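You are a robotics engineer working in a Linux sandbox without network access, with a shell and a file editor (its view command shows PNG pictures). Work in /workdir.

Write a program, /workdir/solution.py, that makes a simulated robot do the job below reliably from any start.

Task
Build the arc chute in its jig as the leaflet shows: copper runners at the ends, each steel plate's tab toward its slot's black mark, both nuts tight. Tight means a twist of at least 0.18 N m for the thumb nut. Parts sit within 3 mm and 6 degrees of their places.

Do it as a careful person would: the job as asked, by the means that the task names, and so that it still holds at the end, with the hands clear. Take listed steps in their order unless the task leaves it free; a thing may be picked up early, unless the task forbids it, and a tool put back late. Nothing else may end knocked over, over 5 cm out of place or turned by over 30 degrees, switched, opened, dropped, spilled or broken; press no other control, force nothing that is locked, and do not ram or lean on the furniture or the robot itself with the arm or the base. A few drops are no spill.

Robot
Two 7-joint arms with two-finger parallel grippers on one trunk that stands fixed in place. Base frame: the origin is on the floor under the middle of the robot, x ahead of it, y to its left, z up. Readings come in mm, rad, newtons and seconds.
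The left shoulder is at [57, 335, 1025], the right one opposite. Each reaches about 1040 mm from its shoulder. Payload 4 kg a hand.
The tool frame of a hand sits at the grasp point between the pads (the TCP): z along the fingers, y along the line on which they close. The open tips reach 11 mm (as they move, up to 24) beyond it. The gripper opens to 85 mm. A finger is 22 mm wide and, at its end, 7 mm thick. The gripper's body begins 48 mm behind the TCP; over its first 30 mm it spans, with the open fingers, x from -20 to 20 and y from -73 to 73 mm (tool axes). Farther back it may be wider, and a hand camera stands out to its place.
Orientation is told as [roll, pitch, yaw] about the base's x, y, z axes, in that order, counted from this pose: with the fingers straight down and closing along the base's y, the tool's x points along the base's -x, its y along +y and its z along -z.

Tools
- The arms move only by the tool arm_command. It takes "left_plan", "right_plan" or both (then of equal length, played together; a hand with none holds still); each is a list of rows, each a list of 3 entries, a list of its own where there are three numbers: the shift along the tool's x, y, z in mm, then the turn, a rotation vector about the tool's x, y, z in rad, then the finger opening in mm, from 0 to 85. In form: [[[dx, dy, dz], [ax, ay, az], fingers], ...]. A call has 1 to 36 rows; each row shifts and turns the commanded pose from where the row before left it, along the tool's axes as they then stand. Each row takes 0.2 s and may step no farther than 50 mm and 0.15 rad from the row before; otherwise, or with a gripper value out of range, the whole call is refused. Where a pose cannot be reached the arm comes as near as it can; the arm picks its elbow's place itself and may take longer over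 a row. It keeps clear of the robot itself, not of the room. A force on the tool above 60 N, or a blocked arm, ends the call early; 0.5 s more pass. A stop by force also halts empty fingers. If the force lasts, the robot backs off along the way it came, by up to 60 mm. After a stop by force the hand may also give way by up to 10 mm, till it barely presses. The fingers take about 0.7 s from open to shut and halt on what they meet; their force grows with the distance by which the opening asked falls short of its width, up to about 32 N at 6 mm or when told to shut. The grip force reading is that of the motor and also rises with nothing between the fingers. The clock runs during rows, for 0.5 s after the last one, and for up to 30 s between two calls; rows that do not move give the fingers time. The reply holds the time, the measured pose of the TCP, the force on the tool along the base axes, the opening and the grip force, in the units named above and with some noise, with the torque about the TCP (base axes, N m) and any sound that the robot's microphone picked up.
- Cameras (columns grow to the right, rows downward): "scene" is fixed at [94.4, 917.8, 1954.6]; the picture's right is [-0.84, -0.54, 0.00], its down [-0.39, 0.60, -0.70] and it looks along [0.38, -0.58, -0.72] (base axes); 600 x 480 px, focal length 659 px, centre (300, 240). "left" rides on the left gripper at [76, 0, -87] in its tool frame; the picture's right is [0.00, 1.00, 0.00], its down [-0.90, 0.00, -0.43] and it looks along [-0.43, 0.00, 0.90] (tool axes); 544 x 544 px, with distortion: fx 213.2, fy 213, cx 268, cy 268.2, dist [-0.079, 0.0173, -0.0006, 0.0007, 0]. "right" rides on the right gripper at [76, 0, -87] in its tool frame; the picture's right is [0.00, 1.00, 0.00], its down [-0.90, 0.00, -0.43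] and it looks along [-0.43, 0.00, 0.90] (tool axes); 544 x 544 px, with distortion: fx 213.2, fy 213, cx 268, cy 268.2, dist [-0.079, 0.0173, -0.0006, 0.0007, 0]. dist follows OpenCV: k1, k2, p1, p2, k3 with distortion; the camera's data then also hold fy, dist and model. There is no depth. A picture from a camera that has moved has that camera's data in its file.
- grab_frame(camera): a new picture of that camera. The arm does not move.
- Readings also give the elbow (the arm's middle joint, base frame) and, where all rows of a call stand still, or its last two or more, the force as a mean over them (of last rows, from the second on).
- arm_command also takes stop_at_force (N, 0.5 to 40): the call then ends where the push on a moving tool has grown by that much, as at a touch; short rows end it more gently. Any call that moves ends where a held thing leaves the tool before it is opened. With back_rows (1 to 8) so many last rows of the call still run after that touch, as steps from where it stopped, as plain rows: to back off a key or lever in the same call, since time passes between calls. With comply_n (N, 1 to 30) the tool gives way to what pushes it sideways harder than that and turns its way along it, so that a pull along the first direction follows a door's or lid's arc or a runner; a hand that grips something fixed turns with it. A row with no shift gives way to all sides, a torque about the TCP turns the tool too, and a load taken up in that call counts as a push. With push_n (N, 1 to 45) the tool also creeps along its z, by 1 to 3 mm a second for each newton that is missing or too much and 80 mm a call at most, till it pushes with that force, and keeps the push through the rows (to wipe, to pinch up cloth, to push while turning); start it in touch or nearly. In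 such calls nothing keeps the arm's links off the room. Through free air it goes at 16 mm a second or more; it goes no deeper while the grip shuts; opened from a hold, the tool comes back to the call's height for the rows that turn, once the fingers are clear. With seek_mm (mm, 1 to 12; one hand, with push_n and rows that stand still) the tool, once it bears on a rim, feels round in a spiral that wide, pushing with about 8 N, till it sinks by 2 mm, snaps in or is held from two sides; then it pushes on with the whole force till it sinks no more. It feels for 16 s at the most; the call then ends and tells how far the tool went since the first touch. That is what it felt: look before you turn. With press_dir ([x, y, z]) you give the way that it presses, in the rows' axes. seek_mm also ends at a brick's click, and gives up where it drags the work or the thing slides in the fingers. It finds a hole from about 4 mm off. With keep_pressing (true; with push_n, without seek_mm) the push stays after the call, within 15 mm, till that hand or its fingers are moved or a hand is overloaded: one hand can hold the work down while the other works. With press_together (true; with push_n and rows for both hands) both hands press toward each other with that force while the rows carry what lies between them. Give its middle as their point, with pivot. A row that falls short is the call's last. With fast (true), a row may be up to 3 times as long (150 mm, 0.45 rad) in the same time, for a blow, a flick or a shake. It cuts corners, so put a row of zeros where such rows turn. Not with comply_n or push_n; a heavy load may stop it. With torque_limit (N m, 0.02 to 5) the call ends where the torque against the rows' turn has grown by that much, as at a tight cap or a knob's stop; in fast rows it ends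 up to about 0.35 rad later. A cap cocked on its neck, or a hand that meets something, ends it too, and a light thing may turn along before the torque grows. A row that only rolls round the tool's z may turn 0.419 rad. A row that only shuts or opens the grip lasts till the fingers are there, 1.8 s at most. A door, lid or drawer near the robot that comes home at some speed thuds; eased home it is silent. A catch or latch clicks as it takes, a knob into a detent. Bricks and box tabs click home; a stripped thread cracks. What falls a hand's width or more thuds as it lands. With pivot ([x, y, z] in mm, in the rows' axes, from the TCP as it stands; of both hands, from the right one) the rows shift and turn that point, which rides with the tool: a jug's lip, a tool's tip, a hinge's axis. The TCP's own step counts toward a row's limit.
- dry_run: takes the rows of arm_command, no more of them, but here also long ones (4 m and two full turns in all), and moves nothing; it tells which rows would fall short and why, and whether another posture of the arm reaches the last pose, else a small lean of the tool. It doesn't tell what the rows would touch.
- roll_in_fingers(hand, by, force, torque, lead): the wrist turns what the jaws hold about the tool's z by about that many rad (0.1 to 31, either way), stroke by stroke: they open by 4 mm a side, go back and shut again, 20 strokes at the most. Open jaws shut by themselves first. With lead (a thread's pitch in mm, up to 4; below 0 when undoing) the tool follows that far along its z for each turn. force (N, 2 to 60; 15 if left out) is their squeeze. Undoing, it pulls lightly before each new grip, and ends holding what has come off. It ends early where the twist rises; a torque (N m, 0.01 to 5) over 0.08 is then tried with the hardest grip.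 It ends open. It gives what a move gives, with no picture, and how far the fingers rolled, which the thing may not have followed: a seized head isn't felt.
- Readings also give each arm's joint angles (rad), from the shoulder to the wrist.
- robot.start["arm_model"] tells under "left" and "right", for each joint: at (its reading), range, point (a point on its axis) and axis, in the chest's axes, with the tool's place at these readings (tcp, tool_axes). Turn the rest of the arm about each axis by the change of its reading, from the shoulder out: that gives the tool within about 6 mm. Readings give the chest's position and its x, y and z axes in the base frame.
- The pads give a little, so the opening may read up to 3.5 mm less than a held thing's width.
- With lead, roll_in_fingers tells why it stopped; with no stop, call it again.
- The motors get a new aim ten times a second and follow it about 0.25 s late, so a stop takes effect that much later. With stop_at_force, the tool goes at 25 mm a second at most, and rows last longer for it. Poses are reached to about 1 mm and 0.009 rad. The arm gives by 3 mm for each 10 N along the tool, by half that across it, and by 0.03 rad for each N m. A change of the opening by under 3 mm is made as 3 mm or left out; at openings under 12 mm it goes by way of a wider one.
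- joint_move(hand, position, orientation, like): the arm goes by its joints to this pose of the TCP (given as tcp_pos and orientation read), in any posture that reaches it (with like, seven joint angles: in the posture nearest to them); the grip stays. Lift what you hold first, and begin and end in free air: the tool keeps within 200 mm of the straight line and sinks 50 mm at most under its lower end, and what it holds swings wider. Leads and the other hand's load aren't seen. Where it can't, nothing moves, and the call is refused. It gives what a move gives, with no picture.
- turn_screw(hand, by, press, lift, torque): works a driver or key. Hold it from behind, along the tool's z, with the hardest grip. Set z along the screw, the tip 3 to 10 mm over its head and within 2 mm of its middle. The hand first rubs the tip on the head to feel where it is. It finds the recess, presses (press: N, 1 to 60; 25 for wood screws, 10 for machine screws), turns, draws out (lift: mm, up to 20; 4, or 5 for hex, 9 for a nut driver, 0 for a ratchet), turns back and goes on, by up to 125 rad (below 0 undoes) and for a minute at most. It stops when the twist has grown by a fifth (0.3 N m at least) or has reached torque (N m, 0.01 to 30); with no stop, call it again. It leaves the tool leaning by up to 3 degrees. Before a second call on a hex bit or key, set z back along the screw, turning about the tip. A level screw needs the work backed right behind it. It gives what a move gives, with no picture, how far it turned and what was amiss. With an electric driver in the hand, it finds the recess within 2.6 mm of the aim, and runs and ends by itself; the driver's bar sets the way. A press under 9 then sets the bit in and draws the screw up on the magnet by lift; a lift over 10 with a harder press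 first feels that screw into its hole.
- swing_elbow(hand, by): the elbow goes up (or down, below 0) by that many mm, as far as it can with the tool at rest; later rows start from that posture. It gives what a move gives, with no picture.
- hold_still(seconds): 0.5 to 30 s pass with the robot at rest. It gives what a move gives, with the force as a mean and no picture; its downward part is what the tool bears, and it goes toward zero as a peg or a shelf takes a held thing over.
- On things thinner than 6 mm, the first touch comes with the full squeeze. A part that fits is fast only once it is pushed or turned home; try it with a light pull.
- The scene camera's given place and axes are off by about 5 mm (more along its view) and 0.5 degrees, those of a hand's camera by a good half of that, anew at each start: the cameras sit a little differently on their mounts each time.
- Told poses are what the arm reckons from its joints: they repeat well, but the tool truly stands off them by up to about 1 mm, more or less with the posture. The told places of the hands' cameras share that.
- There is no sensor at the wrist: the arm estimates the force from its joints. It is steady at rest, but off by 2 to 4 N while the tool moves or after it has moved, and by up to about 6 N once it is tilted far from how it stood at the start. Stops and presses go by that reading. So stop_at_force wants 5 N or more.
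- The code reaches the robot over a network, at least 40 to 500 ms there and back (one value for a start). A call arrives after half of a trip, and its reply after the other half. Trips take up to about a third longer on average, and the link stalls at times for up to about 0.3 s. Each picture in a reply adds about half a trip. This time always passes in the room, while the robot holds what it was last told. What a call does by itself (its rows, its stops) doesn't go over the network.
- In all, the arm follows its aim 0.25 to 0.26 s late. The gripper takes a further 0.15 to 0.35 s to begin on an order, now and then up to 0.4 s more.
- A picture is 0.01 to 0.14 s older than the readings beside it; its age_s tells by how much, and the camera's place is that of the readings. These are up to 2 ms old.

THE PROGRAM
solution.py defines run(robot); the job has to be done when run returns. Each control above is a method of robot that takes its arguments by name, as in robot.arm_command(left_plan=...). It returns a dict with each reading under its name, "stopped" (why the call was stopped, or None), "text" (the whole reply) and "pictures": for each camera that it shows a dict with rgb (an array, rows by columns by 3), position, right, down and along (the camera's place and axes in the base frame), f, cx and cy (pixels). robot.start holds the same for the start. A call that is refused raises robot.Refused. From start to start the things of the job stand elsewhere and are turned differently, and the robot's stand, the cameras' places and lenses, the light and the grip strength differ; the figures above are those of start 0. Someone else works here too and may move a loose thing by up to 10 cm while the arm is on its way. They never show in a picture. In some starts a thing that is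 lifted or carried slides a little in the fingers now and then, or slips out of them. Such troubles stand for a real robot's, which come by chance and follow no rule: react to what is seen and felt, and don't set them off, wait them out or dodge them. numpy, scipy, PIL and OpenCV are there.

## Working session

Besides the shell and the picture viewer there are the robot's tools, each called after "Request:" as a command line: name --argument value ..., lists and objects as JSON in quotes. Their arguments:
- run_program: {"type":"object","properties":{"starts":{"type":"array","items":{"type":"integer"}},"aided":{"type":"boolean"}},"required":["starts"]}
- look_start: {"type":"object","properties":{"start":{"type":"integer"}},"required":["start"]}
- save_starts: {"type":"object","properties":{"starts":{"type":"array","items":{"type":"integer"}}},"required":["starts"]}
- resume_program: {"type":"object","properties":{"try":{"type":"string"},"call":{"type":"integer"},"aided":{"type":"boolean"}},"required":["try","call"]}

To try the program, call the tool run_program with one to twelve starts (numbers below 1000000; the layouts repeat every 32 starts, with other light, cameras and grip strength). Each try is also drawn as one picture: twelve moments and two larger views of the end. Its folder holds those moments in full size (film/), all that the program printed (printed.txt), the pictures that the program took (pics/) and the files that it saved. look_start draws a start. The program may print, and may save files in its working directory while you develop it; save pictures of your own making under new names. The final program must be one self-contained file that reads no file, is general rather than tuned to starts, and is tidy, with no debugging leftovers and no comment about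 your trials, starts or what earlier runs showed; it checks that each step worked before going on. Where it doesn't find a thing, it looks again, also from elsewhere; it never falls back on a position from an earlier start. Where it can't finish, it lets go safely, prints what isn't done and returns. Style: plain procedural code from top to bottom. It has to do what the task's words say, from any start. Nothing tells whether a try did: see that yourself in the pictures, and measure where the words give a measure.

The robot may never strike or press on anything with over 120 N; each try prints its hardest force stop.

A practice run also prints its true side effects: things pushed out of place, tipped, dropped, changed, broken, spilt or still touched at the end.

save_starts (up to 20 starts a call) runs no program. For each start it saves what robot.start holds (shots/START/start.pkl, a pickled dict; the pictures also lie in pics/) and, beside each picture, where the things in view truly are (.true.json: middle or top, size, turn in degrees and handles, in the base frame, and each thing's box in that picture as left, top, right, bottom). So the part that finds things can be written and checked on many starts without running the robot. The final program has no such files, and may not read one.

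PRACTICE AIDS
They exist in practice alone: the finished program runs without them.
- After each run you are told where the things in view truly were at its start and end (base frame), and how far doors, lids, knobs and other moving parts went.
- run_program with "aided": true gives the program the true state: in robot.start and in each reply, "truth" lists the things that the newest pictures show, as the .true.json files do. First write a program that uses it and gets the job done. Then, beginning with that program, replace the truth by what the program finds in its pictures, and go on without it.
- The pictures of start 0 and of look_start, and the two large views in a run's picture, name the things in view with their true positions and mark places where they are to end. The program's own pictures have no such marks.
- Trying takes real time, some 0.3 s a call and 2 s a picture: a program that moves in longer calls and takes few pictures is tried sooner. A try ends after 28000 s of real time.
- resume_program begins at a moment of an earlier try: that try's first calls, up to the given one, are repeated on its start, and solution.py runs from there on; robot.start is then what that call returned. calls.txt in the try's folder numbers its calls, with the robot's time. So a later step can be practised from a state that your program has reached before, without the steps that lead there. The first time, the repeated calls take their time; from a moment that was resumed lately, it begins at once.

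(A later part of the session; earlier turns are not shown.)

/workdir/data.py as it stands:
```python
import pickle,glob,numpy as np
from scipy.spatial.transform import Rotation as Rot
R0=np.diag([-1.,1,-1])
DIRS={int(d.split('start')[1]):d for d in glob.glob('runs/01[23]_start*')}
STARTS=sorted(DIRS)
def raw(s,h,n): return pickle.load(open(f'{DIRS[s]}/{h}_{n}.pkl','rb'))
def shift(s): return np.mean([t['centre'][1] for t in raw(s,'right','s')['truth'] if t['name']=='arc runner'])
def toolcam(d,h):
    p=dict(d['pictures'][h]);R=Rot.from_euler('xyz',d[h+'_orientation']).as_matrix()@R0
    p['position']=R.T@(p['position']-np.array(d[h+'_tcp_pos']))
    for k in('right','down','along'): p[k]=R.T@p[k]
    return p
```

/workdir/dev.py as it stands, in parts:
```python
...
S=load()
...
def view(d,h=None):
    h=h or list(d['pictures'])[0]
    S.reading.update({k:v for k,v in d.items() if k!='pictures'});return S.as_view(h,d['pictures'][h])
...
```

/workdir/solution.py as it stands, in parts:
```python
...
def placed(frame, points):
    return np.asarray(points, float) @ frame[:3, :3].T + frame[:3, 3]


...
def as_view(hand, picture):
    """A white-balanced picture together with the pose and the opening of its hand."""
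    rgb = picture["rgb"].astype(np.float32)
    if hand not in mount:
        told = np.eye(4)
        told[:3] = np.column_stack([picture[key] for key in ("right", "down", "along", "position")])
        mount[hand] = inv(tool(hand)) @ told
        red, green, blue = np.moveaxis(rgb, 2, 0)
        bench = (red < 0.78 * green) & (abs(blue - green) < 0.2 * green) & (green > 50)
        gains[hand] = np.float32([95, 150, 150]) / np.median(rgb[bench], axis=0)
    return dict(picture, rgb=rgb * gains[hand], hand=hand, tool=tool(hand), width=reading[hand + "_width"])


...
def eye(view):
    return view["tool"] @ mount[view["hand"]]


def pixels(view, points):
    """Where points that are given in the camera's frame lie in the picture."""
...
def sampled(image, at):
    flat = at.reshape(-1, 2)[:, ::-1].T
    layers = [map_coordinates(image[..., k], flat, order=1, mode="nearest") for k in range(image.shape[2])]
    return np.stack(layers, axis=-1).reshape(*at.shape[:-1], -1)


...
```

```bash
cd /workdir; diff -q solution.py v/final_v10.py && echo same; diff -q solution.py runs/067_start1047/solution.py && echo same_as_run; cat > t28.py <<'E'
import glob,os,json,re,numpy as np,cv2
from PIL import Image
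from dev import S
shift={1035:0,1036:-50,1038:0,1039:-50,1040:-50,1041:-100,1042:50,1043:0,1044:0,1045:0,1046:-50,1047:50}
def load(d,n):
    p=json.load(open(d+n+'.json'));T=np.eye(4);T[:3]=np.column_stack([p[k] for k in('right','down','along','position')]);p['T']=T;return p
tiles=[]
for st,sh in shift.items():
    d=f'runs/067_start{st}/pics/'
    names=sorted((f[:-4] for f in os.listdir(d) if f.endswith('png') and not f.startswith('000')),key=lambda n:int(n.split('_')[0]))
    P=[load(d,n) for n in names]
    high=[p['position'][2]>1150 for p in P]
    lane=[(not h) and p['along'][2]>-0.95 and abs(p['along'][1])>0.4 and abs(abs(p['position'][1]-sh)-200)<40 and abs(p['position'][0]-655)<15 for h,p in zip(high,P)]
    last=max(i for i,l in enumerate(lane) if l)
    k=next(i for i in range(last,len(P)) if high[i])
    surveys=[i for i in range(2,last) if high[i] and high[i+1] and not high[i-1]]
    print(st,'pictures',len(P),'plate looks',sum(lane),'surveys during plates',len(surveys),'surveys after',sum(high[last:])//2)
    best=min((k,k+1),key=lambda i:abs(P[i]['position'][1]-sh));p=P[best]
    p['rgb']=np.array(Image.open(d+names[best]+'.png').convert('RGB')).astype(np.float32)
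    x,y=np.mgrid[60:-60:-.3,105:-105:-.3]
    pts=np.dstack([725+x,sh+y,np.full(x.shape,808.)])
    im=np.clip(S.sampled(p['rgb'],S.pixels(p,S.placed(np.linalg.inv(p['T']),pts))),0,255).astype(np.uint8)
    im=cv2.resize(im,(476,272));cv2.putText(im,str(st),(4,18),0,.6,(255,255,0),2);tiles.append(im)
Image.fromarray(np.vstack([np.hstack(tiles[i:i+3]) for i in range(0,12,3)])).save('v/a.png')
E
python3 t28.py
```

```text
same
same_as_run
1035 pictures 59 plate looks 14 surveys during plates 0 surveys after 8
1036 pictures 81 plate looks 14 surveys during plates 1 surveys after 12
1038 pictures 63 plate looks 14 surveys during plates 0 surveys after 9
1039 pictures 68 plate looks 15 surveys during plates 1 surveys after 8
1040 pictures 83 plate looks 14 surveys during plates 3 surveys after 8
1041 pictures 165 plate looks 15 surveys during plates 12 surveys after 9
1042 pictures 75 plate looks 14 surveys during plates 2 surveys after 8
1043 pictures 70 plate looks 14 surveys during plates 0 surveys after 11
1044 pictures 64 plate looks 14 surveys during plates 0 surveys after 9
1045 pictures 59 plate looks 14 surveys during plates 0 surveys after 8
1046 pictures 59 plate looks 14 surveys during plates 0 surveys after 8
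1047 pictures 67 plate looks 14 surveys during plates 1 surveys after 8
```

View /workdir/v/a.png

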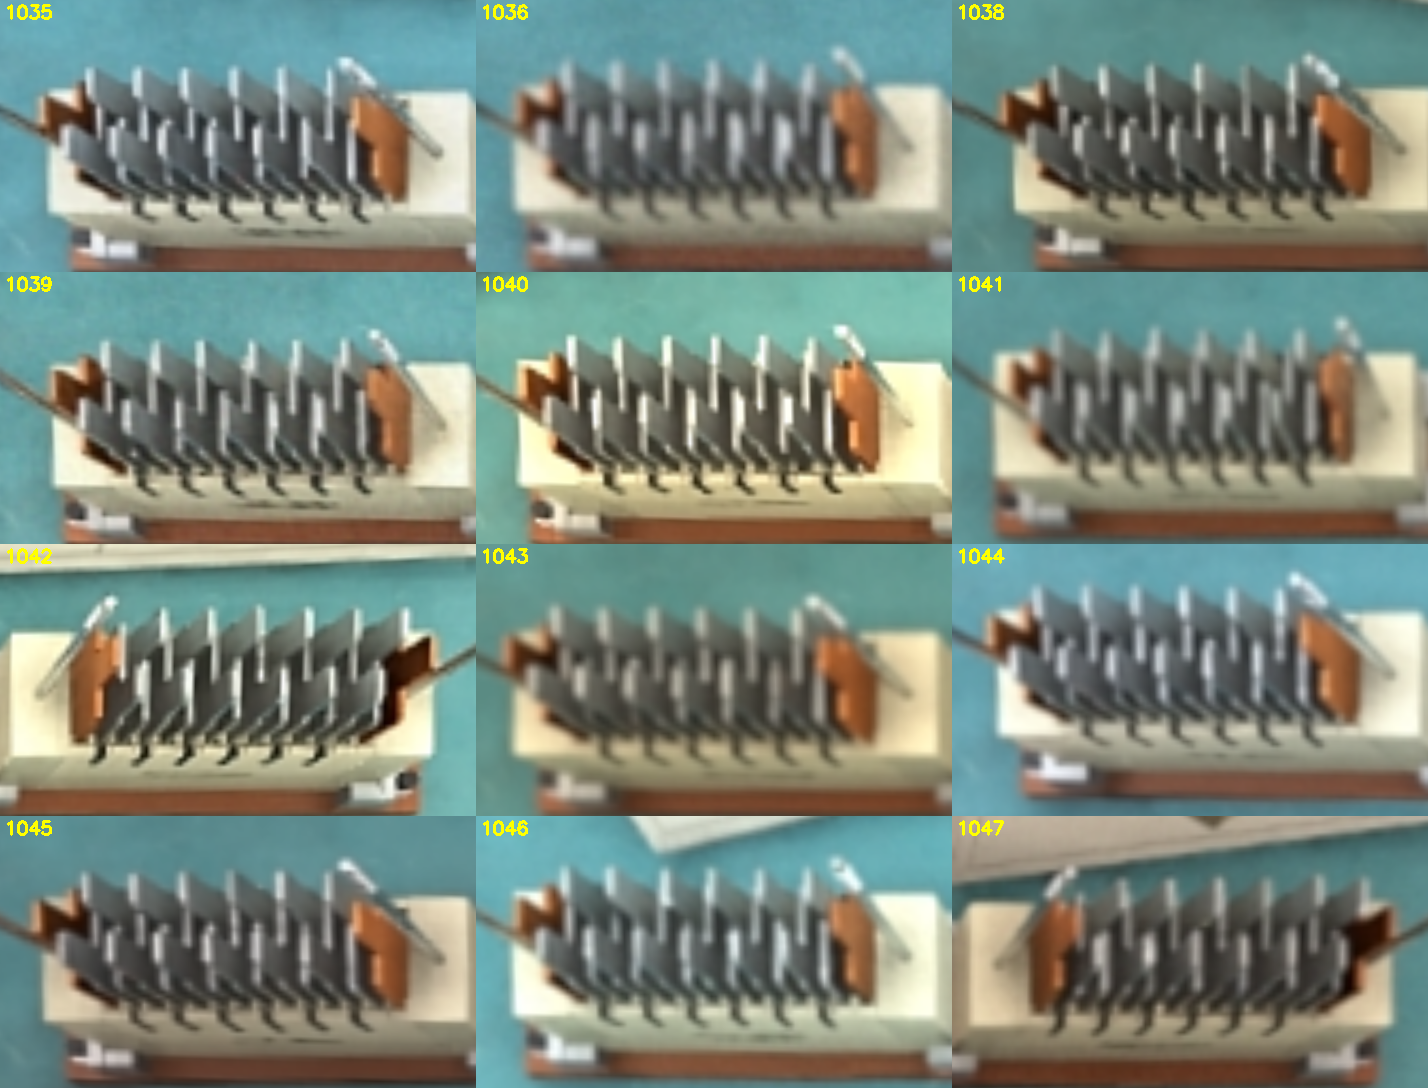

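View /workdir/runs/067_start1041/film.png

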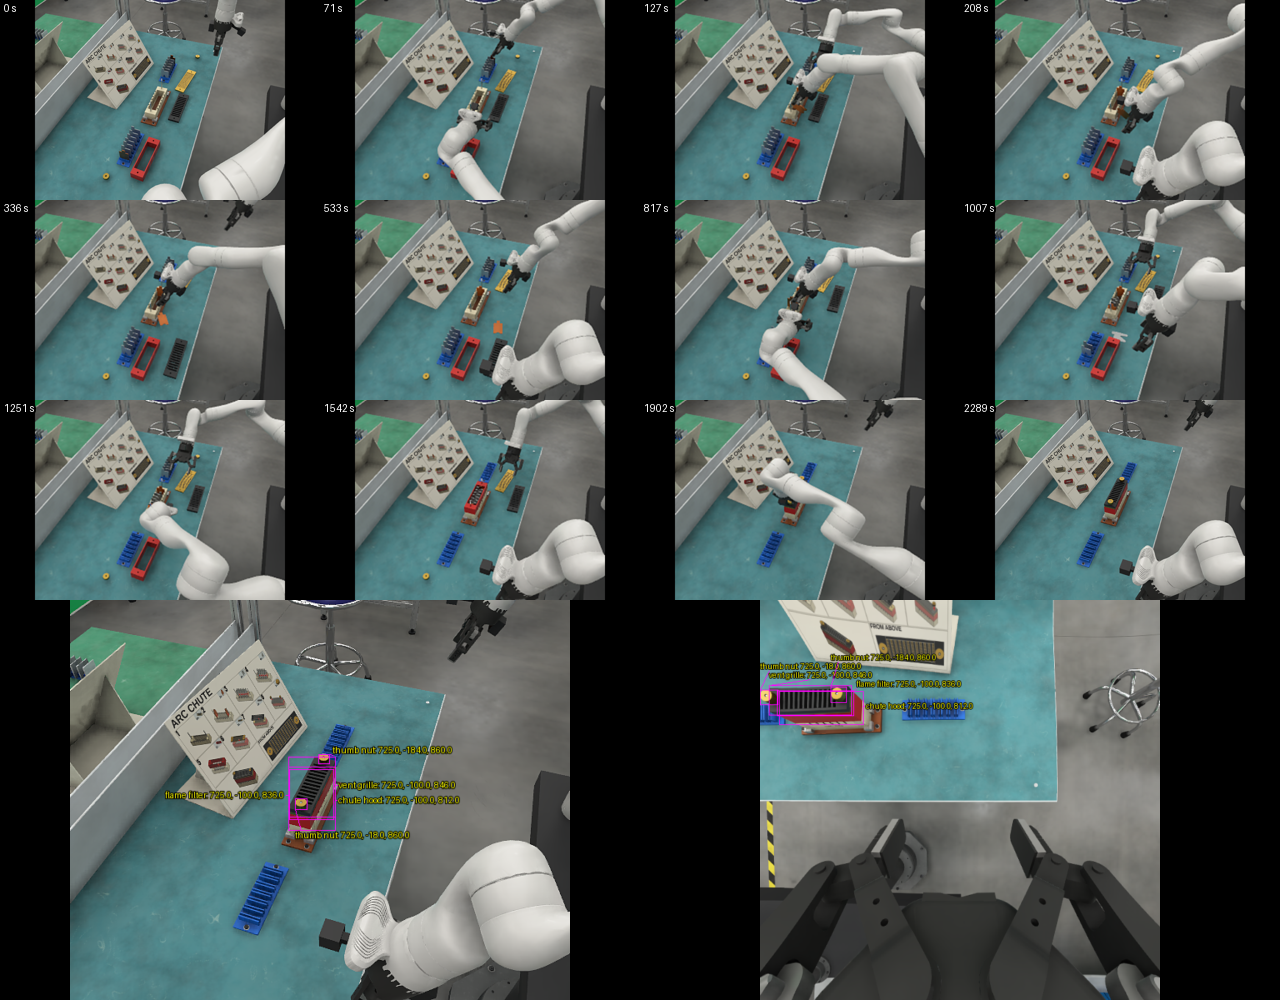

